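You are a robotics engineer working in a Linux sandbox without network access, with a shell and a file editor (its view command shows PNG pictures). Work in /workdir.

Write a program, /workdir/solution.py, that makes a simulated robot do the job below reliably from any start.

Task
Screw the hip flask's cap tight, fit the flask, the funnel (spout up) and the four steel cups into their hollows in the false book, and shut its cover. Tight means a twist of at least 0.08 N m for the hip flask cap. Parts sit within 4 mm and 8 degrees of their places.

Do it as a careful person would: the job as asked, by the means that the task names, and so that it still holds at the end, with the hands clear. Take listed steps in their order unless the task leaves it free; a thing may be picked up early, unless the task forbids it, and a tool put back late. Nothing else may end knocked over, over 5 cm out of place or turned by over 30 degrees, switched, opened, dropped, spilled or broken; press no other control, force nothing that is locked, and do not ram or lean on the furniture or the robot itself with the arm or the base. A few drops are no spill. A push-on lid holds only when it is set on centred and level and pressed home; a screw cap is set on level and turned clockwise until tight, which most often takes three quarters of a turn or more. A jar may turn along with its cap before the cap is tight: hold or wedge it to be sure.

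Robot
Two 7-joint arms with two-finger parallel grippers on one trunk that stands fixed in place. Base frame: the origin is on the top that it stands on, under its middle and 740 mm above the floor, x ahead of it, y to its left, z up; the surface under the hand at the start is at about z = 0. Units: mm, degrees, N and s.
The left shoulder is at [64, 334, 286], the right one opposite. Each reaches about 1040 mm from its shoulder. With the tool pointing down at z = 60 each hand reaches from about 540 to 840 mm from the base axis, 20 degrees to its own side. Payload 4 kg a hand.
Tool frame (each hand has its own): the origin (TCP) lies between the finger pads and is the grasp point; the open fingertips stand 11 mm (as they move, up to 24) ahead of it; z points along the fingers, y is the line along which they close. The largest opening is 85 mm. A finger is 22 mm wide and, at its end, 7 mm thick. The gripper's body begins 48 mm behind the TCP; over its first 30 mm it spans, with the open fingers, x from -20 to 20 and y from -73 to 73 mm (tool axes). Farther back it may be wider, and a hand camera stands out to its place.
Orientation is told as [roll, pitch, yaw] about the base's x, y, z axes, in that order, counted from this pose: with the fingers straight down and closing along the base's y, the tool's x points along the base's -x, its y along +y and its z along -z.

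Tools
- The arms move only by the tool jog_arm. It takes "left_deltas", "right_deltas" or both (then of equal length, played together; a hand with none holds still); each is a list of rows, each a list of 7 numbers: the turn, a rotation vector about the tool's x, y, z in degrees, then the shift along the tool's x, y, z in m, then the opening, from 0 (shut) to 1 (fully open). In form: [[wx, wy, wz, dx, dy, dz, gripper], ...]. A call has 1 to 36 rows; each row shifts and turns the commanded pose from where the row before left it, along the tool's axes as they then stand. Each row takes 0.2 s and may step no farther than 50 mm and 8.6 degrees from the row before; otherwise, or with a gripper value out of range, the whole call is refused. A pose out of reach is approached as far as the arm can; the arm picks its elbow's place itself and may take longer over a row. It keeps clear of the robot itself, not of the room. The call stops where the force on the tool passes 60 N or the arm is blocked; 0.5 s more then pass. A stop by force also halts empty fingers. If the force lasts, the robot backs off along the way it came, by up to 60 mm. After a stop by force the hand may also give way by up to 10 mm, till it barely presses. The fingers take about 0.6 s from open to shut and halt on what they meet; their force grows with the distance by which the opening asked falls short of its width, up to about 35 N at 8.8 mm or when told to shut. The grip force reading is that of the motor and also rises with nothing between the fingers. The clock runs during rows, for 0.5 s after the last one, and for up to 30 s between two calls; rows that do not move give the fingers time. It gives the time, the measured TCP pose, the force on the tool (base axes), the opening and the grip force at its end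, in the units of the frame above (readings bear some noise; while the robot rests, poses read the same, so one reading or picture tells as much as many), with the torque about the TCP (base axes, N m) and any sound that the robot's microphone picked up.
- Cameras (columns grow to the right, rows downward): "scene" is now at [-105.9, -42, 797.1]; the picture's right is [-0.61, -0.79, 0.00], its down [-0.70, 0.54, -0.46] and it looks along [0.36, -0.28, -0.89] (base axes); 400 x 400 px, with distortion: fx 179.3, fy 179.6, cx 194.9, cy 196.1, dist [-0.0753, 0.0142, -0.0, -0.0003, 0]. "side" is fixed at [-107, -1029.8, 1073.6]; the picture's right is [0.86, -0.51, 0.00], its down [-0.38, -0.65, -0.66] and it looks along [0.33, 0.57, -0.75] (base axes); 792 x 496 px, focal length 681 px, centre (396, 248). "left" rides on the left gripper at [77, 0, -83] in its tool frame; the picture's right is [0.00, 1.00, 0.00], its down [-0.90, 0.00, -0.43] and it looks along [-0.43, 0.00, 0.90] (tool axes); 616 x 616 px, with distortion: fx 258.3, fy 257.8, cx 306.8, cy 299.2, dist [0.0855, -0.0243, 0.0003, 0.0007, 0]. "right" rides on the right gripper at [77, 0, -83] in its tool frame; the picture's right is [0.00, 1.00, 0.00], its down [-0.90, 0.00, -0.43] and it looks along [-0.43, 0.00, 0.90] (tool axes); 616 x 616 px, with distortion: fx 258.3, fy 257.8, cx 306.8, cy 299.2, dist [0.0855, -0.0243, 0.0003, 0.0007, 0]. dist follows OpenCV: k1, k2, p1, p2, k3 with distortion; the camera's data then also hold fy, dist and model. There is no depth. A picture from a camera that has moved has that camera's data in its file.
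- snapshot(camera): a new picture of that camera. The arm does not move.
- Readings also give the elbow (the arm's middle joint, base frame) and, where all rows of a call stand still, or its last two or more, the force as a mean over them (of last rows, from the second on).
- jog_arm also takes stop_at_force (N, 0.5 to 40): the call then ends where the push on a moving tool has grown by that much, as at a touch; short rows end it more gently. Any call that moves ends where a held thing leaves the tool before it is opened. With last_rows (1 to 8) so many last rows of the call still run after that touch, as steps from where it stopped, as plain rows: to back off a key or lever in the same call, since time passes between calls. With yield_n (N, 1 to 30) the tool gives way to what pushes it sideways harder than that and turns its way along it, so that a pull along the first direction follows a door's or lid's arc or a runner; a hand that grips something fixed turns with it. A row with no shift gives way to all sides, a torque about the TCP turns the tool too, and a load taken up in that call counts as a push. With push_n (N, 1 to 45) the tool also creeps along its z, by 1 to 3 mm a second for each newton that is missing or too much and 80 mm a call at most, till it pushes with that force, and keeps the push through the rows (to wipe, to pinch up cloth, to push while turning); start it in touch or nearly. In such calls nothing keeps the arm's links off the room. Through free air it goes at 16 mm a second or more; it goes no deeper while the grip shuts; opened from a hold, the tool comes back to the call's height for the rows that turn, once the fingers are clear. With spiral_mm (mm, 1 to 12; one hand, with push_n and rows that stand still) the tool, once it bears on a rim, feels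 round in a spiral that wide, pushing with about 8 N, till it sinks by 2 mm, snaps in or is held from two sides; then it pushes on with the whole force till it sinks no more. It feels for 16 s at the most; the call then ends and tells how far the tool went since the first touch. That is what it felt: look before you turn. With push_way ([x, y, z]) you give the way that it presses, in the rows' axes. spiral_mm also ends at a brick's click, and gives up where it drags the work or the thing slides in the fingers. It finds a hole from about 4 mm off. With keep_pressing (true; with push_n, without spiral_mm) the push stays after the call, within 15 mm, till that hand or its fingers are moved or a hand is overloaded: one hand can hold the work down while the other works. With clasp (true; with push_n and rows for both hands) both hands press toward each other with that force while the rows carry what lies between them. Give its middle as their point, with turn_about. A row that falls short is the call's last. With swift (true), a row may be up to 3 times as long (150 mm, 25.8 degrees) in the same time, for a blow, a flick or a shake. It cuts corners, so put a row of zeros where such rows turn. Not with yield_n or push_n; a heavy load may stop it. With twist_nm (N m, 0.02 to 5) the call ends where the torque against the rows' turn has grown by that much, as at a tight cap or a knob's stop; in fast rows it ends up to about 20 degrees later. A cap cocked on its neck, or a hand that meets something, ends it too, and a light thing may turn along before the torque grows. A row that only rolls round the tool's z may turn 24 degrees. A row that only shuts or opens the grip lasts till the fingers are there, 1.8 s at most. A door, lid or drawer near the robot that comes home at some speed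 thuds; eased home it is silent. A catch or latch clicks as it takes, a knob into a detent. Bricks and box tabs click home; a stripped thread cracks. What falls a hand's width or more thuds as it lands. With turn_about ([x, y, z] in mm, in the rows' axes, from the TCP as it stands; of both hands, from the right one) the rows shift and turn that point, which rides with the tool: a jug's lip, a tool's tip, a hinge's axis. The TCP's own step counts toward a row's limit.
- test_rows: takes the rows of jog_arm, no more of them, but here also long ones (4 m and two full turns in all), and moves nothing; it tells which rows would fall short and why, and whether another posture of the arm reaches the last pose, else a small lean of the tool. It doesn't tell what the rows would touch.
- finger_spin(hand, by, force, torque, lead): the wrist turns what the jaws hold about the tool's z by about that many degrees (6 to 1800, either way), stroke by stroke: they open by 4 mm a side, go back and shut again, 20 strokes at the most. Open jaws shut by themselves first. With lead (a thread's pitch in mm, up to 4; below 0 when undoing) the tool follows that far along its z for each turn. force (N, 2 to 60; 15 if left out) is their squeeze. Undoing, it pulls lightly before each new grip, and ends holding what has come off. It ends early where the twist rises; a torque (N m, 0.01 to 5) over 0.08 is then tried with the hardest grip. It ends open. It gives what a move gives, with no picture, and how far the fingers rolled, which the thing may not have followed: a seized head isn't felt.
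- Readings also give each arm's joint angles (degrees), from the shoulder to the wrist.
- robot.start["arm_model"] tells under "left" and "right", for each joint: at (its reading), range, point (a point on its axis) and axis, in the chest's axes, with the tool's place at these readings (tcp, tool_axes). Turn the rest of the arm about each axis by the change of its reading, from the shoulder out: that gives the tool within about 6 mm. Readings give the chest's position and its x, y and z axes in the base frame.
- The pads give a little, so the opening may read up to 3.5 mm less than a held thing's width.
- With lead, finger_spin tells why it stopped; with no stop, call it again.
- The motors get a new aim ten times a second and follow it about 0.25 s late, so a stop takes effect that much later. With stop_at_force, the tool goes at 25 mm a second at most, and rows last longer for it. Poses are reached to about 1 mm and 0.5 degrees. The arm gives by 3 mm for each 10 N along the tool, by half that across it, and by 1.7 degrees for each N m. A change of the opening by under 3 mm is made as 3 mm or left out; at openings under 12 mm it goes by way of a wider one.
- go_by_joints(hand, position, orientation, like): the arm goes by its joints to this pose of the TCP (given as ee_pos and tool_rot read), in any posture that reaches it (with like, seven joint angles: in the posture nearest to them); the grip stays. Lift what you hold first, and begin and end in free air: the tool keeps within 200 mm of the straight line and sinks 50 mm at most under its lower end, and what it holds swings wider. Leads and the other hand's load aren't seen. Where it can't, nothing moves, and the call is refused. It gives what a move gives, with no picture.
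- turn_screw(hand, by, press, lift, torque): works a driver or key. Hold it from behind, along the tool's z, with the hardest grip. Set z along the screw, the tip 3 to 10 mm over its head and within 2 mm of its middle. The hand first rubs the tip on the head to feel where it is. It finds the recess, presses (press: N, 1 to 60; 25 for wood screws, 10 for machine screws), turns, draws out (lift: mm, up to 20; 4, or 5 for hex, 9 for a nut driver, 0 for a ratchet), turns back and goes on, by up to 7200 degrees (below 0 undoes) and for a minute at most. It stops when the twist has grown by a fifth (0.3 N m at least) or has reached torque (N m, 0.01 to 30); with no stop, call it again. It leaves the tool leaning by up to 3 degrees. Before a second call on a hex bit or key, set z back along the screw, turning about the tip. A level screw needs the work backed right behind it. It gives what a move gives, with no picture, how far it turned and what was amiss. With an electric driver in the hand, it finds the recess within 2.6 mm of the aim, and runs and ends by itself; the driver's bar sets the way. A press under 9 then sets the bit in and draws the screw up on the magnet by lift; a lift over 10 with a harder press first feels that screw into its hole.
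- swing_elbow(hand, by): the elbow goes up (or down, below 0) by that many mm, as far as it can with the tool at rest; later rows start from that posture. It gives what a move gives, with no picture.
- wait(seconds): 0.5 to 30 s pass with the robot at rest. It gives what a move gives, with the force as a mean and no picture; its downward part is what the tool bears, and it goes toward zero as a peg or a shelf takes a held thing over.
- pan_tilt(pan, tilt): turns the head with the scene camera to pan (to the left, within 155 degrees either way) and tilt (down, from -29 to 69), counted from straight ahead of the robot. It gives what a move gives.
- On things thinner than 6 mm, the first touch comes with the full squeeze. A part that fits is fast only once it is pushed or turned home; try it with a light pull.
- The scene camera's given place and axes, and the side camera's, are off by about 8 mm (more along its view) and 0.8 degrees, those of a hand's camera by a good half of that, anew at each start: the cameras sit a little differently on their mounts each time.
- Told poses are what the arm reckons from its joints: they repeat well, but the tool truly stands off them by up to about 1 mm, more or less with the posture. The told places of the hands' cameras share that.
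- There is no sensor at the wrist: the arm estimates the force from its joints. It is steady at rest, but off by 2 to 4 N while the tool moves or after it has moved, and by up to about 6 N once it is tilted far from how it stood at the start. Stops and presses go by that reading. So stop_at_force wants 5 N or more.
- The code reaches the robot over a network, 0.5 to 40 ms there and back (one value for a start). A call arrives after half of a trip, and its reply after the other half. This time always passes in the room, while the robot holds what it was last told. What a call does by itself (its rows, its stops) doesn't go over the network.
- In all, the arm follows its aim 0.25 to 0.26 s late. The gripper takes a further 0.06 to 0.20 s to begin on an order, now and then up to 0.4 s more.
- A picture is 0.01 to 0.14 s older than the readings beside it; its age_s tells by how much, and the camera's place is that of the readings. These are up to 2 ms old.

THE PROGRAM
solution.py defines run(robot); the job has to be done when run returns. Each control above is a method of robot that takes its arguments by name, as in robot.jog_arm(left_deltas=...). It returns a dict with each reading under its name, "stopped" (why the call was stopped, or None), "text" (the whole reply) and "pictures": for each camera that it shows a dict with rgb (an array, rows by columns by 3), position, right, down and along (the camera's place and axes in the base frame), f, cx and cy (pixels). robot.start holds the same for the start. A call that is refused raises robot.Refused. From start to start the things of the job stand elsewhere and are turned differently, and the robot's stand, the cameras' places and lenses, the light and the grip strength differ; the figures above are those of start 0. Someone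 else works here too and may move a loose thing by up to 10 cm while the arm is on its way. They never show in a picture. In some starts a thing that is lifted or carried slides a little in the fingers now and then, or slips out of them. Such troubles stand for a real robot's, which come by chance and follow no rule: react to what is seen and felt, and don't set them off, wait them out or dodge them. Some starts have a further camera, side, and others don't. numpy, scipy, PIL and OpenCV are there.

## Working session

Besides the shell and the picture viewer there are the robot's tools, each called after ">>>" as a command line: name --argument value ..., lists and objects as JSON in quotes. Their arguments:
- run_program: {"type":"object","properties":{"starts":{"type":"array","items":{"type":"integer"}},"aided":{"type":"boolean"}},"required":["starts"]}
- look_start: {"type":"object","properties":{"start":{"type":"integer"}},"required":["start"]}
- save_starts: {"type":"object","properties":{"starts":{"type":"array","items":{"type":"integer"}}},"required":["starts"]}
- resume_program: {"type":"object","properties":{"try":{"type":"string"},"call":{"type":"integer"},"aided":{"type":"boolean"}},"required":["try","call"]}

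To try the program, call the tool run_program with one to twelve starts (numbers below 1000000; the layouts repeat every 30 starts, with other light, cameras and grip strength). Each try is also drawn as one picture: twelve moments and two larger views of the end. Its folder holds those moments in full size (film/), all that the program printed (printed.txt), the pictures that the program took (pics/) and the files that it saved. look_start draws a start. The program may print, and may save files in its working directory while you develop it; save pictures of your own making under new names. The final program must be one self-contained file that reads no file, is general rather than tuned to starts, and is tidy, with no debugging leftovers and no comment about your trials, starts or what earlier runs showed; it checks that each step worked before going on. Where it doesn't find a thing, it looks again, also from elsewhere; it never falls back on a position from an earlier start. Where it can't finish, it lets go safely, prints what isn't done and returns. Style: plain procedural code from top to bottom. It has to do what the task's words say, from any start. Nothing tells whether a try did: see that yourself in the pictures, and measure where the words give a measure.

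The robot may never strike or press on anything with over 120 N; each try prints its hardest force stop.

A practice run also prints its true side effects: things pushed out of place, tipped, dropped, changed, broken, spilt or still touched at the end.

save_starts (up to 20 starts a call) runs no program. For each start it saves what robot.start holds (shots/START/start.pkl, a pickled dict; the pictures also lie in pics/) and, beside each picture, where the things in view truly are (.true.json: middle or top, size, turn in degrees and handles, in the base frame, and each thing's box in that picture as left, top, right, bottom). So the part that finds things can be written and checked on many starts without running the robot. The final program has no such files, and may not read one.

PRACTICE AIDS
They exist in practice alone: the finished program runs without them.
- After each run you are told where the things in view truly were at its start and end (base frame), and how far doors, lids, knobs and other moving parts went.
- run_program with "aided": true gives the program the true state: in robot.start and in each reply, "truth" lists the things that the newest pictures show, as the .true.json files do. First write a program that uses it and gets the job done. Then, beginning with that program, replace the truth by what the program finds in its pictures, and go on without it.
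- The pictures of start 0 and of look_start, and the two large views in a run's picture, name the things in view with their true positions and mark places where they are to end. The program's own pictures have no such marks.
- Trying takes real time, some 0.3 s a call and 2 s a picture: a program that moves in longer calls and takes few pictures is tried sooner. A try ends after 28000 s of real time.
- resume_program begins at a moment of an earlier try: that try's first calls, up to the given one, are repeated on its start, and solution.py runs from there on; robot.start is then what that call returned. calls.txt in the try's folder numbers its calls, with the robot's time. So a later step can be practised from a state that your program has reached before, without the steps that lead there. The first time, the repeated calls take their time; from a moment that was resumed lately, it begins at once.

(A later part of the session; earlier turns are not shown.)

View /workdir/v/a.png

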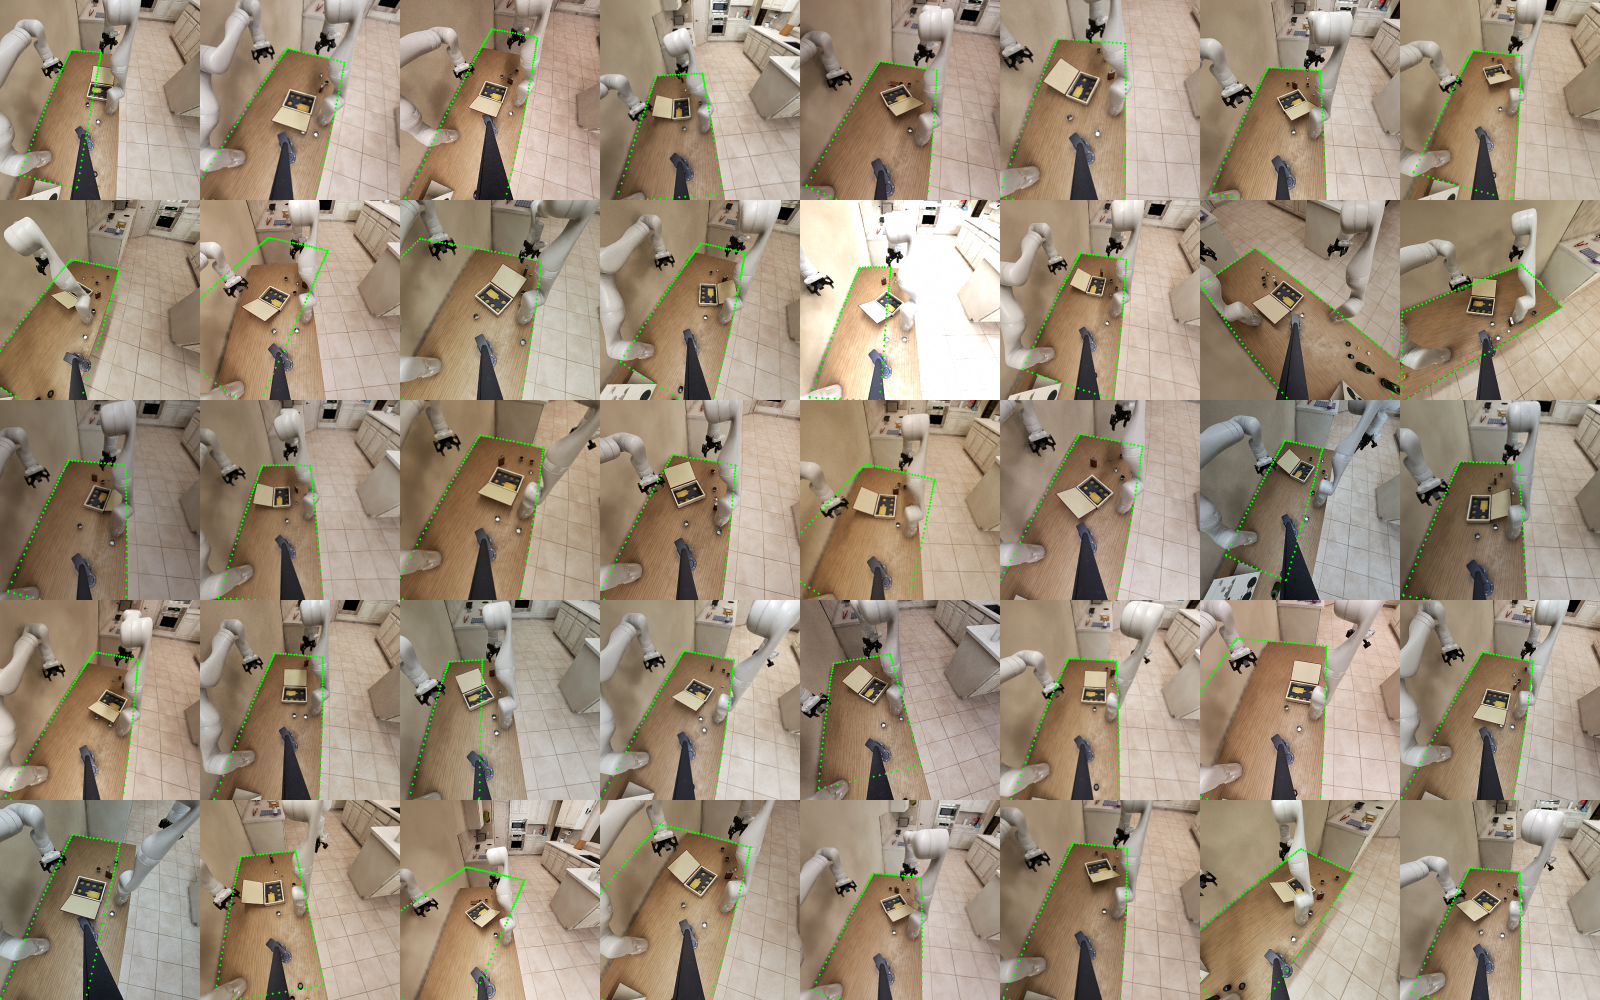

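```bash
cd /workdir && ls -la . src dev runs && cat src/00_head.py src/10_geom.py
```

```text
.:
total 80
drwxr-xr-x 10 agent agent  4096 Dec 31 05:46 .
drwxr-xr-x 22 root  root   4096 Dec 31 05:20 ..
drwxr-xr-x  2 agent agent  4096 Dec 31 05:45 __pycache__
drwxr-xr-x  3 agent agent  4096 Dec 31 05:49 dev
-rw-r--r--  1 agent agent 31725 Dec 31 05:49 full.py
drwxr-xr-x  2 agent agent  4096 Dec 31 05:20 pics
drwxr-xr-x 10 agent agent  4096 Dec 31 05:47 runs
drwxr-xr-x 42 agent agent  4096 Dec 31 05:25 shots
-rw-r--r--  1 agent agent  1908 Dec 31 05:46 solution.py
drwxr-xr-x  2 agent agent  4096 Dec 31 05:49 src
drwxr-xr-x  3 agent agent  4096 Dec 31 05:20 start0
drwxr-xr-x  2 agent agent  4096 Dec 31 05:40 v

dev:
total 68
drwxr-xr-x  3 agent agent 4096 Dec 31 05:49 .
drwxr-xr-x 10 agent agent 4096 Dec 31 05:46 ..
drwxr-xr-x  2 agent agent 4096 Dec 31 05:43 __pycache__
-rw-r--r--  1 agent agent  104 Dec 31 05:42 build.sh
-rw-r--r--  1 agent agent 1009 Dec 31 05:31 cam.py
-rw-r--r--  1 agent agent 2623 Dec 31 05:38 ex.py
-rw-r--r--  1 agent agent 2319 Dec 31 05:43 ex2.py
-rw-r--r--  1 agent agent  894 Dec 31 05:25 lay.py
-rw-r--r--  1 agent agent  743 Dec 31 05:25 lay2.py
-rw-r--r--  1 agent agent  574 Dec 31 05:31 m1.py
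-rw-r--r--  1 agent agent 4337 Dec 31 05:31 m2.py
-rw-r--r--  1 agent agent  826 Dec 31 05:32 m3.py
-rw-r--r--  1 agent agent 1631 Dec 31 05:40 m4.py
-rw-r--r--  1 agent agent  803 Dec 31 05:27 mont.py
-rw-r--r--  1 agent agent  911 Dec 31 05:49 off.py
-rw-r--r--  1 agent agent  760 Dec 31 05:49 t1.py

runs:
total 40
drwxr-xr-x 10 agent agent 4096 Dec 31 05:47 .
drwxr-xr-x 10 agent agent 4096 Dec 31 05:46 ..
drwxr-xr-x  4 agent agent 4096 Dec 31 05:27 003_start3
drwxr-xr-x  5 agent agent 4096 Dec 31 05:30 004_start27
drwxr-xr-x  4 agent agent 4096 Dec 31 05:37 005_start9
drwxr-xr-x  4 agent agent 4096 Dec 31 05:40 006_start9
drwxr-xr-x  4 agent agent 4096 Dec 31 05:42 007_start9
drwxr-xr-x  4 agent agent 4096 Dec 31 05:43 008_start9
drwxr-xr-x  4 agent agent 4096 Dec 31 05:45 009_start9
drwxr-xr-x  4 agent agent 4096 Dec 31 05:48 010_start9

src:
total 48
drwxr-xr-x  2 agent agent  4096 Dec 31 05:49 .
drwxr-xr-x 10 agent agent  4096 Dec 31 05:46 ..
-rw-r--r--  1 agent agent  1330 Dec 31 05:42 00_head.py
-rw-r--r--  1 agent agent 11819 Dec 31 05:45 10_geom.py
-rw-r--r--  1 agent agent  6690 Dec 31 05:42 20_motion.py
-rw-r--r--  1 agent agent  5717 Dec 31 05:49 30_cam.py
-rw-r--r--  1 agent agent  6169 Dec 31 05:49 40_book.py
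"""Screw the cap on a hip flask, pack flask, funnel and cups into a false book and shut it.

Lengths are in mm and angles in degrees. A pose is a 4 x 4 matrix; most functions also take stacks of them.
"""
from types import SimpleNamespace as Record

import cv2
import numpy as np
from scipy import ndimage
from scipy.spatial.transform import Rotation

OTHER = {"left": "right", "right": "left"}
UP = np.array([0.0, 0.0, 1.0])

# The arms, planned with the elbow straight up: base turn, shoulder, elbow, forearm roll, wrist bend, hand roll.
UPPER_ARM, FOREARM, HAND_LENGTH = 420.8, 314.3, 309.5
JOINT_SIGNS = {"left": np.array([-1, 1, 1, 1, 1, 1, 1]), "right": np.array([1, 1, -1, 1, -1, 1, -1])}
JOINT_LOW = np.array([-168, -60, 14, -160, -111, -163])
JOINT_HIGH = np.array([168, 120, 142, 160, 111, 163])
FULL_OPENING = 85.0
CAMERA_PLACE = np.array([77.0, 0.0, -83.0])

# The book, in its own frame: origin under its middle, x from the hinge to the fore edge.
WALL_TOP, INSERT_TOP, HOLLOW_FLOOR = 47.0, 18.0, 7.6
HINGE = np.array([-90.0, 0.0, 49.0])
COVER_WIDTH, COVER_OPEN = 180.0, 150.0
CUP_HOLLOWS = [(47.0, y) for y in (-81.0, -27.0, 27.0, 81.0)]
FUNNEL_HOLLOW = (-29.0, 76.0)

# What is known of the robot and the room. It is filled in by run().
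W = Record()


class Trouble(Exception):
    """A step did not work out."""


# ---------------------------------------------------------------- poses

def unit(v):
    return v / np.maximum(np.linalg.norm(v, axis=-1, keepdims=True), 1e-9)


def length(v):
    return np.linalg.norm(v, axis=-1)


def wrap(angle):
    return (angle + 180) % 360 - 180


def frame(place, axes=np.eye(3)):
    place = np.asarray(place, float)
    pose = np.zeros(np.broadcast_shapes(place.shape[:-1], axes.shape[:-2]) + (4, 4))
    pose[..., :3, :3], pose[..., :3, 3], pose[..., 3, 3] = axes, place, 1
    return pose


def shift(x=0.0, y=0.0, z=0.0):
    return frame(np.stack(np.broadcast_arrays(x, y, z), -1))


def turn(axis, angle):
    i, j = {"x": (1, 2), "y": (2, 0), "z": (0, 1)}[axis]
    pose = shift(np.zeros(np.shape(angle)))
    c, s = np.cos(np.radians(angle)), np.sin(np.radians(angle))
    pose[..., i, i], pose[..., i, j], pose[..., j, i], pose[..., j, j] = c, -s, s, c
    return pose


def nudge(step):
    """The pose of a shift (first three numbers) and a rotation vector (last three)."""
    step = np.asarray(step, float)
    return frame(step[..., :3], Rotation.from_rotvec(step[..., 3:], degrees=True).as_matrix())


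def inverse(pose):
    axes = np.swapaxes(pose[..., :3, :3], -1, -2)
    return frame(-(axes @ pose[..., :3, 3:])[..., 0], axes)


def step_between(a, b):
    """The step for nudge() that leads from pose a to pose b, in the axes of a."""
    change = inverse(a) @ b
    return np.concatenate([change[..., :3, 3], Rotation.from_matrix(change[..., :3, :3]).as_rotvec(degrees=True)], -1)


def apply(pose, points):
    points = np.asarray(points, float)
    moved = np.atleast_2d(points) @ np.swapaxes(pose[..., :3, :3], -1, -2) + pose[..., None, :3, 3]
    return moved[..., 0, :] if points.ndim == 1 else moved


def pointing(place, z, y):
    """A pose with the given z axis and its y axis as near to y as can be."""
    z = unit(np.asarray(z, float))
    x = unit(np.cross(y, z))
    return frame(place, np.stack(np.broadcast_arrays(x, np.cross(z, x), z), -1))


def angle_between(a, b):
    return np.degrees(np.arccos(np.clip(np.sum(unit(a) * unit(b), -1), -1, 1)))


def combinations(*choices):
    return [grid.ravel() for grid in np.meshgrid(*choices, indexing="ij")]


def hand_down(yaw=0.0, tilt=0.0):
    """The tool pointing down, its camera on the side away from the heading yaw, leant about the closing line."""
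    return turn("z", yaw) @ turn("y", 180 + np.asarray(tilt))


# ---------------------------------------------------------------- the arms

def tool_pose(hand):
    axes = Rotation.from_euler("xyz", W.reading[hand + "_tool_rot"], degrees=True).as_matrix()
    return frame(W.reading[hand + "_ee_pos"], axes) @ hand_down()


def elbow_frame(hand, joints):
    return frame(W.shoulder[hand]) @ turn("z", joints[..., 0]) @ turn("y", joints[..., 1]) @ shift(z=UPPER_ARM)


def forward(hand, joints):
    wrist = elbow_frame(hand, joints) @ turn("y", joints[..., 2]) @ shift(z=FOREARM) @ turn("z", joints[..., 3])
    return wrist @ turn("y", joints[..., 4]) @ turn("z", joints[..., 5] + 180) @ shift(z=HAND_LENGTH)


def solve(hand, pose, roll=None):
    """The joints for a pose. Of the two wrist postures, the one with the forearm's roll nearer to roll is taken."""
    wrist = pose[..., :3, 3] - HAND_LENGTH * pose[..., :3, 2] - W.shoulder[hand]
    bend = np.arccos(np.clip((length(wrist) ** 2 - UPPER_ARM ** 2 - FOREARM ** 2) / (2 * UPPER_ARM * FOREARM), -1, 1))
    lean = np.arctan2(length(wrist[..., :2]), wrist[..., 2])
    lean = lean - np.arctan2(FOREARM * np.sin(bend), UPPER_ARM + FOREARM * np.cos(bend))
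    arm = np.degrees(np.stack([np.arctan2(wrist[..., 1], wrist[..., 0]), lean, bend], -1))
    rest = turn("y", -arm[..., 1] - arm[..., 2]) @ turn("z", -arm[..., 0]) @ pose @ turn("z", 180)
    plain = np.degrees(np.stack([np.arctan2(rest[..., 1, 2], rest[..., 0, 2]), np.arccos(np.clip(rest[..., 2, 2], -1, 1)),
                                 np.arctan2(rest[..., 2, 1], -rest[..., 2, 0])], -1))
    flip = np.abs(plain[..., 0]) > 115 if roll is None else np.abs(wrap(plain[..., 0] - roll)) > 90
    return np.concatenate([arm, np.where(flip[..., None], wrap(plain * [1, -1, 1] + [180, 0, 180]), plain)], -1)


def in_range(joints):
    return np.all((joints >= JOINT_LOW) & (joints <= JOINT_HIGH), -1)


def joints_now(hand):
    return solve(hand, W.aim[hand], (JOINT_SIGNS[hand] * W.reading[hand + "_joint angles"])[4])


def strain(joints):
    """A cost for postures near a joint's end or with the wrist nearly straight."""
    room = np.minimum(joints - JOINT_LOW, JOINT_HIGH - joints)
    return np.sum(np.clip(1 - room / 12, 0, 1), -1) + np.clip(1 - np.abs(joints[..., 4]) / 25, 0, 1) * 2


def effort(a, b):
    """About how many seconds the way between two postures takes."""
    return np.max(np.abs(a - b) / [30, 25, 30, 40, 40, 45], -1)


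def fingertip(opening):
    """How far the fingertips stand ahead of the TCP."""
    return np.sqrt(57.5 ** 2 - (opening / 2 - 5.7) ** 2) - 33.0


def hand_spheres(opening):
    """The gripper, its camera and the wrist as rows of x, y, z, radius in the tool frame."""
    half, tip = opening / 2, fingertip(opening)
    knuckle = np.array([45 + 0.4 * half, -60 - 0.62 * half])
    side = [(x, half + 3.6, tip - z, 3.7) for x in (-8, 0, 8) for z in (3.2, 10, 18, 26, 34)]
    side += [(x, half + y, tip - z, r) for x in (-7, 7) for y, z, r in ((7.5, 26, 5), (10, 37, 7), (18, 45, 7), (25.5, 51, 7))]
    side += [(x, half + 7.5, tip - 44.5, 7) for x in (-13, 13)]
    side += [(x, half / 2 + 10, tip / 2 - 61, 9) for x in (-11, 11)]
    side += [(0, *(knuckle + share * ([half + 25.5, tip - 51] - knuckle)), 12) for share in (0, 0.35, 0.7)]
    side += [(x, 20, -82, 20) for x in (-14, 14)] + [(52, 24, -178, 26)]
    middle = [(0, 0, -112, 43), (0, 0, -150, 42), (0, 0, -190, 45), (0, 0, -230, 46), (0, 0, -270, 50),
              (0, 0, -HAND_LENGTH, 58), (82, 0, -95, 21), (55, 0, -105, 16)]
    return np.vstack([side, np.multiply(side, [1, -1, 1, 1]), middle])


# ---------------------------------------------------------------- obstacles

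def solid(pose, half, corner=0.0, name=""):
    """A box about the pose's origin whose edges along z are rounded; a cylinder is a box that is all corner."""
    return Record(inverse=inverse(pose), half=np.array(half, float), corner=corner, name=name)


def block(pose, x, y, z, corner=0.0, name=""):
    spans = np.array([x, y, z], float)
    return solid(pose @ frame(spans.mean(1)), np.ptp(spans, axis=1) / 2, corner, name)


def rod(a, b, radius, name=""):
    a, b = np.asarray(a, float), np.asarray(b, float)
    return solid(pointing((a + b) / 2, b - a, [0.31, 0.87, 0.38]), (radius, radius, length(b - a) / 2), radius, name)


def distance_to(body, points):
    over = np.abs(points @ body.inverse[:3, :3].T + body.inverse[:3, 3]) - body.half
    x, y, z = over[..., 0] + body.corner, over[..., 1] + body.corner, over[..., 2]
    flat = np.hypot(np.maximum(x, 0), np.maximum(y, 0)) + np.minimum(np.maximum(x, y), 0) - body.corner
    return np.hypot(np.maximum(flat, 0), np.maximum(z, 0)) + np.minimum(np.maximum(flat, z), 0)


def hidden(eye, points, bodies, margin=0.0):
    """Which points have the bounding box of one of the bodies between them and the eye."""
    result = np.zeros(np.broadcast_shapes(np.shape(eye), np.shape(points))[:-1], bool)
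    for body in bodies:
        start = apply(body.inverse, eye)
        way = apply(body.inverse, points) - start + 1e-9
        reach = (body.half + margin) / np.abs(way)
        enter, leave = np.max(-start / way - reach, -1), np.min(-start / way + reach, -1)
        result |= (enter < leave) & (enter < 1) & (leave > 0)
    return result


def cover_frame(angle):
    """The frame of the cover: origin on the hinge, x toward the free edge, z out of the outer face."""
    return W.book @ frame(HINGE) @ turn("y", -np.asarray(angle))


def book_solids(cover=True):
    if W.book is None:
        return []
    walls = [((-90, -77), (-119, 119)), ((77, 87), (-119, 119)), ((-85, 87), (-119, -110)), ((-85, 87), (110, 119))]
    bodies = [block(W.book, x, y, (0, WALL_TOP), name="book") for x, y in walls]
    bodies.append(block(W.book, (-90, 90), (-122, 122), (0, 5), name="book"))
    if cover:
        bodies.append(block(cover_frame(W.cover), (0, COVER_WIDTH), (-122, 122), (-3, 3), name="cover"))
    return bodies


def stand_solids():
    """The parts of the robot that never move."""
    bodies = [rod((0, 0, 0), (0, 0, 90), 48, "trunk"), block(np.eye(4), (-110, 78), (-30, 30), (80, 125), 12, "trunk"),
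              rod((0, 0, 110), (-170, 0, 760), 24, "trunk"), solid(frame(W.head), (110, 110, 90), 110, "head")]
    for shoulder in W.shoulder.values():
        bodies += [rod(shoulder * [1, 1, 0], shoulder, 48, "foot"), rod(shoulder - 100 * UP, shoulder + 55 * UP, 70, "foot")]
    return bodies


def arm_solids(hand):
    """An arm as it now stands."""
    pose, elbow = tool_pose(hand), np.array(W.reading[hand + "_elbow"])
    wrist, half = apply(pose, (0, 0, -HAND_LENGTH)), W.reading[hand + "_width"] / 2
    return [rod(W.shoulder[hand], elbow, 62, "arm"), rod(elbow, wrist, 58, "arm"),
            solid(frame(elbow), (70, 70, 60), 70, "arm"), solid(frame(wrist), (62, 62, 58), 62, "arm"),
            block(pose, (-46, 46), (-46, 46), (-HAND_LENGTH, -63), 46, "arm"),
            block(pose, (30, 78), (-50, 50), (-205, -150), 20, "arm"), block(pose, (30, 100), (-16, 16), (-120, -75), 0, "arm"),
            block(pose, (-20, 20), (-58 - 0.36 * half, 58 + 0.36 * half), (-100, -15), 0, "arm"),
            block(pose, (-11, 11), (-half - 12, half + 12), (-20, fingertip(2 * half)), 0, "arm")]


def obstacles(hand, without=(), cover=True, other_arm=True):
    """All that the hand has to keep clear of, but for the things named."""
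    bodies = book_solids(cover) + stand_solids() + W.walls + W.clutter
    if W.book is not None:
        bodies.append(block(W.book, (-77, 77), (-110, 110), (0, INSERT_TOP), name="insert"))
    if other_arm:
        bodies += arm_solids(OTHER[hand])
    for thing in W.things:
        if thing is not W.held[hand] and not any(thing is other for other in without):
            bodies += thing_solids(thing)
    return bodies


def gaps(centres, radii, bodies):
    """For each set of spheres, the least distance to the bodies, less the berth that each sort of body is given."""
    least = np.full(centres.shape[:-2], 60.0)
    middle = (centres.min(-2) + centres.max(-2)) / 2
    extent = np.max(length(centres - middle[..., None, :]) + radii, -1)
    for body in bodies:
        berth = {"wall": 15, "arm": 12, "trunk": 8, "foot": 12, "clutter": 8}.get(body.name, 0)
        near = distance_to(body, middle) - extent - berth < least
        if near.any():
            least[near] = np.minimum(least[near], np.min(distance_to(body, centres[near]) - radii, -1) - berth)
    return least


def clearance(hand, joints, opening, bodies, load=None):
    """How far the arm, in each of the postures, stays from the bodies. Touching the table counts as a clash too."""
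    pose, elbow = forward(hand, joints), elbow_frame(hand, joints)[:, None, :3, 3]
    spheres = hand_spheres(opening) if load is None else np.vstack([hand_spheres(opening), load])
    centres = apply(pose, spheres[:, :3])
    over_table = np.min(centres[..., 2] - spheres[:, 3] * np.where(spheres[:, 3] > 6, 1.15, 1), -1)
    least = np.minimum(gaps(centres, spheres[:, 3], bodies), np.where(over_table < 1.2, over_table - 1.2, 60))
    shares = np.linspace(0, 0.8, 5)[:, None]
    links = np.concatenate([elbow + shares * (apply(pose, [(0, 0, -HAND_LENGTH)]) - elbow),
                            elbow + shares[1:4] * (W.shoulder[hand] - elbow)], 1)
    return np.minimum(least, gaps(links, 70.0, [body for body in bodies if body.name != "foot"]))
```

```bash
cd /workdir && cat src/20_motion.py src/30_cam.py src/40_book.py
```

```text
# ---------------------------------------------------------------- moving

def rows_along(start, poses, opening, stride):
    """Rows for jog_arm that lead in straight lines from start through the poses."""
    rows = []
    for pose in poses:
        step = step_between(start, pose)
        count = int(np.ceil(max(length(step[:3]) / stride, length(step[3:]) / 8.4, 1e-6)))
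        stations = nudge(np.linspace(0, 1, count + 1)[:, None] * step)
        for part in step_between(stations[:-1], stations[1:]):
            rows.append([*part[3:].tolist(), *(part[:3] / 1000).tolist(), float(opening / FULL_OPENING)])
        start = pose
    return rows


def take_reading(hand, reply):
    """Keep a reply's readings. Gives why the call fell short, if it did."""
    W.reading = reply
    why = reply["stopped"] or next((key + ": " + str(reply[key]) for key in reply if "out of reach" in key), None)
    if why:
        W.aim[hand] = tool_pose(hand)
    return why


def jog(hand, poses, stride=45.0, rest=0, **options):
    """Move through the poses and stand still for some rows. Gives why the move fell short, if it did."""
    poses = list(poses) + [poses[-1]] * rest
    rows = rows_along(W.aim[hand], poses, W.opening[hand], stride)
    W.aim[hand] = poses[-1]
    for first in range(0, len(rows), 36):
        why = take_reading(hand, W.robot.jog_arm(**{hand + "_deltas": rows[first:first + 36]}, **options))
        if why:
            return why
    return None


def move(hand, poses, stride=45.0, rest=0, **options):
    why = jog(hand, poses, stride, rest, **options)
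    if why:
        raise Trouble(f"the {hand} hand did not get there: {why}")


def correct(hand):
    """Have the next move make up for how far the joints have stuck short of their aim."""
    W.aim[hand] = W.aim[hand] @ nudge(step_between(W.aim[hand], tool_pose(hand)) * [0.8, 0.8, 0.8, 0.5, 0.5, 0.5])


def set_opening(hand, opening, steps=1):
    """Open or shut the fingers, slowly if in several steps. Gives the width that they then have."""
    width = min(W.reading[hand + "_width"], FULL_OPENING)
    widths = list(np.linspace(max(width, 0), opening, steps + 1)[1:]) + [opening]
    W.opening[hand] = opening
    take_reading(hand, W.robot.jog_arm(**{hand + "_deltas": [[0.0] * 6 + [float(w / FULL_OPENING)] for w in widths]}))
    return W.reading[hand + "_width"]


def robot_accepts(hand, poses):
    """Whether the robot itself reckons that it gets through the poses."""
    poses = np.array(poses)[np.unique(np.linspace(len(poses) - 1, 0, 34).round().astype(int))]
    steps = step_between(np.concatenate([W.aim[hand][None], poses[:-1]]), poses)
    rows = [[*step[3:].tolist(), *(step[:3] / 1000).tolist(), float(W.opening[hand] / FULL_OPENING)] for step in steps]
    try:
        return "fall short" not in W.robot.test_rows(**{hand + "_deltas": rows})["text"]
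    except W.robot.Refused:
        return False


def joint_line(hand, a, b):
    """Postures on the straight way from a to b, one for each row of a move."""
    fine = np.linspace(a, b, 9)
    poses = forward(hand, fine)
    steps = step_between(poses[:-1], poses[1:])
    count = max(8 * length(steps[:, :3]).max() / 42, 8 * length(steps[:, 3:]).max() / 8, effort(a, b) * 4, 1)
    return np.linspace(a, b, int(np.ceil(count)) + 1)[1:]


def raised(hand, joints, height, drawn_in):
    """A posture like the given one with the hand up at a height, and drawn toward the shoulder if need be."""
    pose = forward(hand, joints)
    pose[2, 3] = max(pose[2, 3], height)
    wrist = apply(pose, (0, 0, -HAND_LENGTH)) - W.shoulder[hand]
    far = np.sqrt(max(715.0 ** 2 - wrist[2] ** 2, 1))
    out = length(wrist[:2])
    pose[:2, 3] += unit(wrist[:2]) * (min(out, far, 330 if drawn_in else out) - out)
    joints = joints + wrap(solve(hand, pose, joints[3]) - joints)
    return np.clip(joints, JOINT_LOW, JOINT_HIGH)


def find_way(hand, start, goal):
    """Postures that lead from start to goal clear of everything, over as low a path as will do."""
    bodies, opening = obstacles(hand), W.reading[hand + "_width"]
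    load = None if W.held[hand] is None else load_spheres(W.held[hand])
    at_ends = clearance(hand, np.array([start, goal]), opening, bodies, load)
    ends = forward(hand, np.array([start, goal]))[:, :3, 3]
    best, best_margin = None, -8.0
    for height, drawn_in in [(0, 0), (130, 0), (180, 0), (240, 0), (320, 0), (240, 1), (320, 1), (420, 0), (450, 1)]:
        stops = [start, raised(hand, start, height, drawn_in), raised(hand, goal, height, drawn_in), goal]
        way = np.vstack([joint_line(hand, a, b) for a, b in zip(stops, stops[1:]) if effort(a, b) > 1e-3] or [goal])
        before = np.vstack([start, way[:-1]])
        tested = np.vstack([before + share * (way - before) for share in (0.33, 0.67, 1)])
        from_ends = length(forward(hand, tested)[:, None, :3, 3] - ends)
        wanted = np.minimum(22, np.min(at_ends - 2 + 0.12 * from_ends, 1))
        room = clearance(hand, tested, opening, bodies, load)
        margin = np.min(np.where(room < np.minimum(wanted, 3), -99, room - wanted))
        if margin > best_margin:
            best, best_margin = way, margin
        if margin >= 0:
            break
    return best


def go_by_joints(hand, joints):
    pose = forward(hand, joints)
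    angles = Rotation.from_matrix((pose @ inverse(hand_down()))[:3, :3]).as_euler("xyz", degrees=True)
    try:
        reply = W.robot.go_by_joints(hand=hand, position=pose[:3, 3].tolist(), orientation=angles.tolist(),
                                     like=(JOINT_SIGNS[hand] * np.insert(joints, 2, 0)).tolist())
    except W.robot.Refused as refusal:
        raise Trouble(f"the {hand} arm cannot take that posture: {refusal}")
    W.aim[hand] = pose
    why = take_reading(hand, reply)
    if why:
        raise Trouble(f"the {hand} arm did not get into its posture: {why}")


def tidy_elbow(hand, slack=45.0):
    """Bring the elbow back up to where the plans expect it."""
    if length(elbow_frame(hand, joints_now(hand))[:3, 3] - W.reading[hand + "_elbow"]) > slack:
        W.reading = W.robot.swing_elbow(hand=hand, by=300)


def travel(hand, goal):
    """Go through free air to a posture."""
    way = find_way(hand, joints_now(hand), goal)
    if way is None:
        raise Trouble(f"there is no clear way for the {hand} hand")
    for part in np.array_split(way, int(np.ceil(len(way) / 24))):
        if robot_accepts(hand, forward(hand, part)):
            move(hand, forward(hand, part), 49.0, rest=1)
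            tidy_elbow(hand)
        else:
            go_by_joints(hand, part[-1])
    if np.abs(joints_now(hand) - goal).max() > 90:
        go_by_joints(hand, goal)


# ---------------------------------------------------------------- pictures

def make_view(name, picture):
    """A picture with its camera, its colours on a log scale and the pixels that the camera's own gripper takes up."""
    rgb = np.asarray(picture["rgb"])
    axes = np.array([picture["right"], picture["down"], picture["along"]]).T
    view = Record(name=name, rgb=rgb, told=frame(picture["position"], Rotation.from_matrix(axes).as_matrix()),
                  focal=np.array([picture["f"], picture.get("fy", picture["f"])]),
                  centre=np.array([picture["cx"], picture["cy"]]), dist=picture.get("dist", np.zeros(5)),
                  blind=np.zeros(rgb.shape[:2], np.uint8), cover=W.cover, slopes={})
    view.colour = np.log(rgb.astype(np.float32) + 16) @ np.float32([[1 / 3, 1, 1], [1 / 3, 0, -1], [1 / 3, -1, 0]])
    view.arms = [body for hand in OTHER for body in arm_solids(hand)[:3 if hand == name else None]]
    if name in OTHER:
        view.tool = tool_pose(name)
        spheres = hand_spheres(W.reading[name + "_width"])
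        spheres = spheres[(spheres[:, 2] > -120) & (spheres[:, 0] < 30)]
        centres = apply(view.tool, spheres[:, :3])
        sizes = (spheres[:, 3] + 3) * view.focal[0] / apply(inverse(camera(view)), centres)[:, 2]
        for pixel, size in zip(project(view, centres), sizes):
            cv2.circle(view.blind, pixel.round().astype(int).tolist(), int(size), 1, -1)
    return view


def snapshot(name):
    return make_view(name, W.robot.snapshot(camera=name)["pictures"][name])


def camera(view):
    return view.told @ W.mount[view.name] if view.name in W.mount else view.told


def eye(view):
    return camera(view)[:3, 3]


def project(view, points, pose=None):
    pose = camera(view) if pose is None else pose
    local = (points - pose[:3, 3]) @ pose[:3, :3]
    depth = np.maximum(local[..., 2], 1.0)
    x, y = local[..., 0] / depth, local[..., 1] / depth
    k1, k2, p1, p2, k3 = view.dist
    r = np.minimum(x * x + y * y, 3.0)
    scale = 1 + r * (k1 + r * (k2 + r * k3)) + np.clip(2 * p1 * y + 2 * p2 * x, -0.1, 0.1)
    return np.stack([x * scale + p2 * r, y * scale + p1 * r], -1) * view.focal + view.centre


def sample(image, pixels):
    """The image's values at the pixels, which may lie between the grid's points."""
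    flat = np.clip(pixels, -9, 9999).reshape(-1, 2).astype(np.float32)
    sheet = np.pad(flat, ((0, 256 - len(flat) % 256), (0, 0))).reshape(-1, 256, 2)
    values = cv2.remap(image, sheet, None, cv2.INTER_LINEAR, borderMode=cv2.BORDER_REPLICATE)
    return values.reshape((-1,) + image.shape[2:])[:len(flat)].reshape(pixels.shape[:-1] + image.shape[2:])


def in_sight(view, points, bodies=()):
    pixels = project(view, points)
    inside = np.all((pixels > 4) & (pixels < np.array(view.rgb.shape[1::-1]) - 5), -1) & (sample(view.blind, pixels) == 0)
    inside[inside] = ~hidden(eye(view), points[inside], bodies)
    return inside


def grid_points(pose, x, y, pitch, z=0.0):
    """Points of a level plane in the pose's frame, indexed by x and then y."""
    across = np.meshgrid(np.arange(*x, pitch), np.arange(*y, pitch), [float(z)], indexing="ij")
    return apply(pose, np.stack(across, -1)[:, :, 0])


# ---------------------------------------------------------------- the table

def best_run(scores, start):
    """The stretch round the index start with the greatest sum of scores."""
    total = np.concatenate([[0], np.cumsum(scores)])
    return start - np.argmin(total[start::-1]), start + np.argmax(total[start:])


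def find_table(views):
    """Find the table's top: the rectangle with the colour that lies round the robot's feet.

    Its frame has x along its length and y toward the far side. The arms are kept from going over that side.
    """
    pitch, span = 10, (-1400, 1401)
    points = grid_points(np.eye(4), span, span, pitch)
    middle = len(points) // 2
    near = (np.abs(points[..., 0] - 60) < 70) & (np.abs(points[..., 1]) < 300)
    warmth, seen = np.zeros(near.shape, np.float32), np.zeros(near.shape, np.float32)
    for view in views:
        visible = in_sight(view, points, view.arms + [body for body in stand_solids() if body.name != "head"])
        warmth += visible * sample(view.colour, project(view, points))[..., 2]
        seen += visible
    warmth /= np.maximum(seen, 1)
    wood = np.percentile(warmth[near & (seen > 0)], 70)
    score = (np.clip((warmth / wood - 0.78) * 8, -1, 1) * (seen > 0)).astype(np.float32)
    best = None
    for yaw in np.arange(-45, 45, 0.5):
        turned = cv2.warpAffine(score, cv2.getRotationMatrix2D((middle, middle), -yaw, 1), score.shape)
        rows = columns = (middle - 15, middle + 15)
        for _ in range(4):
            rows = best_run(turned[:, slice(*columns)].sum(1), middle)
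            columns = best_run(turned[slice(*rows)].sum(0), middle)
        total = turned[slice(*rows), slice(*columns)].sum()
        if best is None or total > best[0]:
            best = total, yaw, (np.array([rows, columns]) - middle - 0.5) * pitch
    _, yaw, spans = best
    corners = apply(turn("z", yaw), np.c_[spans.T, [0, 0]])
    for quarter in range(4):
        W.table = turn("z", yaw + 90 * quarter)
        W.table_x, W.table_y = np.sort(apply(inverse(W.table), corners)[:, :2].T)
        if np.ptp(W.table_x) >= np.ptp(W.table_y) and W.table_y.mean() >= 0:
            break
    W.walls = [block(W.table, (-3000, 3000), W.table_y[1] + [10, 900], (-700, 2000), name="wall")]


def on_table(points, margin=0.0):
    x, y = np.moveaxis(apply(inverse(W.table), points)[..., :2], -1, 0)
    return (x > W.table_x[0] + margin) & (x < W.table_x[1] - margin) & (y > W.table_y[0] + margin) & (y < W.table_y[1] - margin)


# ---------------------------------------------------------------- finding the book

def polygon_edge(corners, z, spacing):
    """Points along an anticlockwise outline, and the direction into it at each."""
    points, inward = [], []
    corners = np.c_[corners, np.full(len(corners), z)]
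    for a, b in zip(corners, np.roll(corners, -1, 0)):
        side = np.linspace(a + 4 * unit(b - a), b - 4 * unit(b - a), int(length(b - a) / spacing) + 1)
        points += list(side)
        inward += [np.cross(UP, unit(b - a))] * len(side)
    return np.array(points), np.array(inward)


def circle_edge(x, y, radius, z):
    inward = turn("z", np.arange(0, 360, 20))[:, :3, 0]
    return (x, y, z) - radius * inward, inward


def book_edges(viewer):
    """The book's clear edges as seen from a place in its frame: points, and the direction to their brighter side."""
    flask = np.array([(-30, -90.6), (30, -90.6), (30, 6.1), (12, 6.1), (12, 28.9), (-12, 28.9), (-12, 6.1), (-30, 6.1)]) - (29, 0)
    inner = [(-76.8, -109.8), (76.8, -109.8), (76.8, 109.8), (-76.8, 109.8)]
    edges = [(*polygon_edge([(-85, -119), (87, -119), (87, 119), (-85, 119)], WALL_TOP, 9), 1, 0),
             (*polygon_edge(inner, WALL_TOP, 9), -1, 0), (*polygon_edge(inner, INSERT_TOP, 9), -1, 1)]
    for z, radius, facing in ((INSERT_TOP, 16.2, -1), (HOLLOW_FLOOR, 15.9, 1)):
        edges += [(*circle_edge(x, y, radius, z), 1, facing) for x, y in CUP_HOLLOWS]
        edges.append((*polygon_edge(flask, z, 6), 1, facing))
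    found = []
    for points, inward, brighter, facing in edges:
        sight = unit(viewer - points)
        at_top = points + sight * (WALL_TOP - points[:, 2:]) / sight[:, 2:]
        notch = (points[:, 0] < 20) & (np.abs(points[:, 1] + 42) < 23)
        keep = (facing * np.sum(sight * inward, 1) > 0.12) & np.all(np.abs(at_top[:, :2]) < (73, 106), 1) & ~notch
        found.append(np.c_[points, brighter * inward][keep | (facing == 0)])
    return np.hsplit(np.vstack(found), 2)


def spot_book(view):
    """The book's rough pose, from its pattern of dark insert and yellow hollows, and how well that matches."""
    pitch, span = 5, (-1000, 1001)
    points = grid_points(np.eye(4), (-300, 1001), span, pitch, INSERT_TOP)
    colour = sample(view.colour, project(view, points))
    warmth = np.where(in_sight(view, points), colour[..., 1], np.median(view.colour[..., 1])).astype(np.float32)
    best = -1.0, None
    for yaw in range(0, 360, 6):
        x, y = np.moveaxis(grid_points(turn("z", -yaw), (-150, 151), (-150, 151), pitch)[..., :2], -1, 0)
        yellow = (np.abs(x + 29) < np.where(y < 6, 30, 12)) & (np.abs(y + 31) < 60)
        for hollow in CUP_HOLLOWS + [FUNNEL_HOLLOW]:
            yellow |= np.hypot(x - hollow[0], y - hollow[1]) < 16
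        pattern = np.where(yellow, 1.5, np.where((np.abs(x) < 74) & (np.abs(y) < 107), -1.0, 0.0)).astype(np.float32)
        match = cv2.matchTemplate(warmth, cv2.GaussianBlur(pattern, (0, 0), 0.8), cv2.TM_CCOEFF_NORMED)
        i, j = np.unravel_index(np.argmax(match), match.shape)
        if match[i, j] > best[0]:
            best = match[i, j], shift(*points[i + 30, j + 30, :2]) @ turn("z", yaw)
    return best


def edge_normals(view, points, along, toward):
    """Where points of an edge lie in the picture, and the direction across it there, to the side that toward names."""
    pixels = project(view, points)
    normals = unit((project(view, points + 0.1 * along) - pixels)[..., ::-1] * (1, -1))
    side = np.sum((project(view, points + 0.1 * toward) - pixels) * normals, -1, keepdims=True)
    return pixels, np.where(side < 0, -normals, normals)


def match_book_edges(view, book, reach):
    """Look up to reach pixels across each expected edge for the real one."""
    points, brighter = book_edges(apply(inverse(book), eye(view)))
    keep = in_sight(view, apply(book, points), view.arms + getattr(view, "screens", []))
    points, brighter = points[keep], brighter[keep] @ book[:3, :3].T
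    pixels, normals = edge_normals(view, apply(book, points), np.cross(UP, brighter), brighter)
    offsets = np.arange(-reach - 0.75, reach + 0.8, 0.125)
    green = cv2.GaussianBlur(view.rgb[..., 1].astype(np.float32), (0, 0), 0.6)
    profile = sample(green, pixels[:, None] + offsets[:, None] * normals[:, None])
    rise = ndimage.gaussian_filter1d(profile[:, 12:] - profile[:, :-12], 3, axis=1, mode="nearest")
    peak = np.argmax(rise, 1)
    found = (np.max(rise, 1) > 4) & (peak > 0) & (peak < rise.shape[1] - 1)
    return points[found], (pixels + offsets[peak + 6, None] * normals)[found], normals[found], len(points)


def fit_book(views, book, reaches=(12, 8, 5, 3, 2, 2), calibrate=None):
    """Fit the book's pose to the pictures and, if a hand is named, how that hand's camera sits on its mount.

    Gives the pose, the number of edge points that agree with it and their share of those in sight.
    """
    spread = np.array([30, 30, 20] + ([4, 4, 6, 0.5, 0.5, 0.5] if calibrate else []))
    for reach in reaches:
        matches = [match_book_edges(view, book, reach) for view in views]
        mount = step_between(np.eye(4), W.mount[calibrate]) if calibrate else np.zeros(0)

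        def misses(x):
            moved = book @ shift(*x[:2]) @ turn("z", x[2])
            return np.concatenate([
                np.sum((project(view, apply(moved, points), view.told @ nudge(x[3:]) if view.name == calibrate else None)
                        - pixels) * normals, -1) for view, (points, pixels, normals, _) in zip(views, matches)])

        x = np.r_[0.0, 0.0, 0.0, mount]
        for _ in range(4):
            miss = misses(x)
            slope = np.stack([misses(x + 0.01 * axis) - miss for axis in np.eye(len(x))], 1) / 0.01
            weighted = slope.T / (1 + (miss / (0.2 * reach)) ** 2)
            x = x - np.linalg.solve(weighted @ slope + np.diag(spread ** -2.0), weighted @ miss + x / spread ** 2)
        agreeing = int(np.sum(np.abs(misses(x)) < 0.8))
        book = book @ shift(*x[:2]) @ turn("z", x[2])
        if calibrate:
            W.mount[calibrate] = nudge(x[3:])
    return book, agreeing, agreeing / max(sum(match[3] for match in matches), 1)
```

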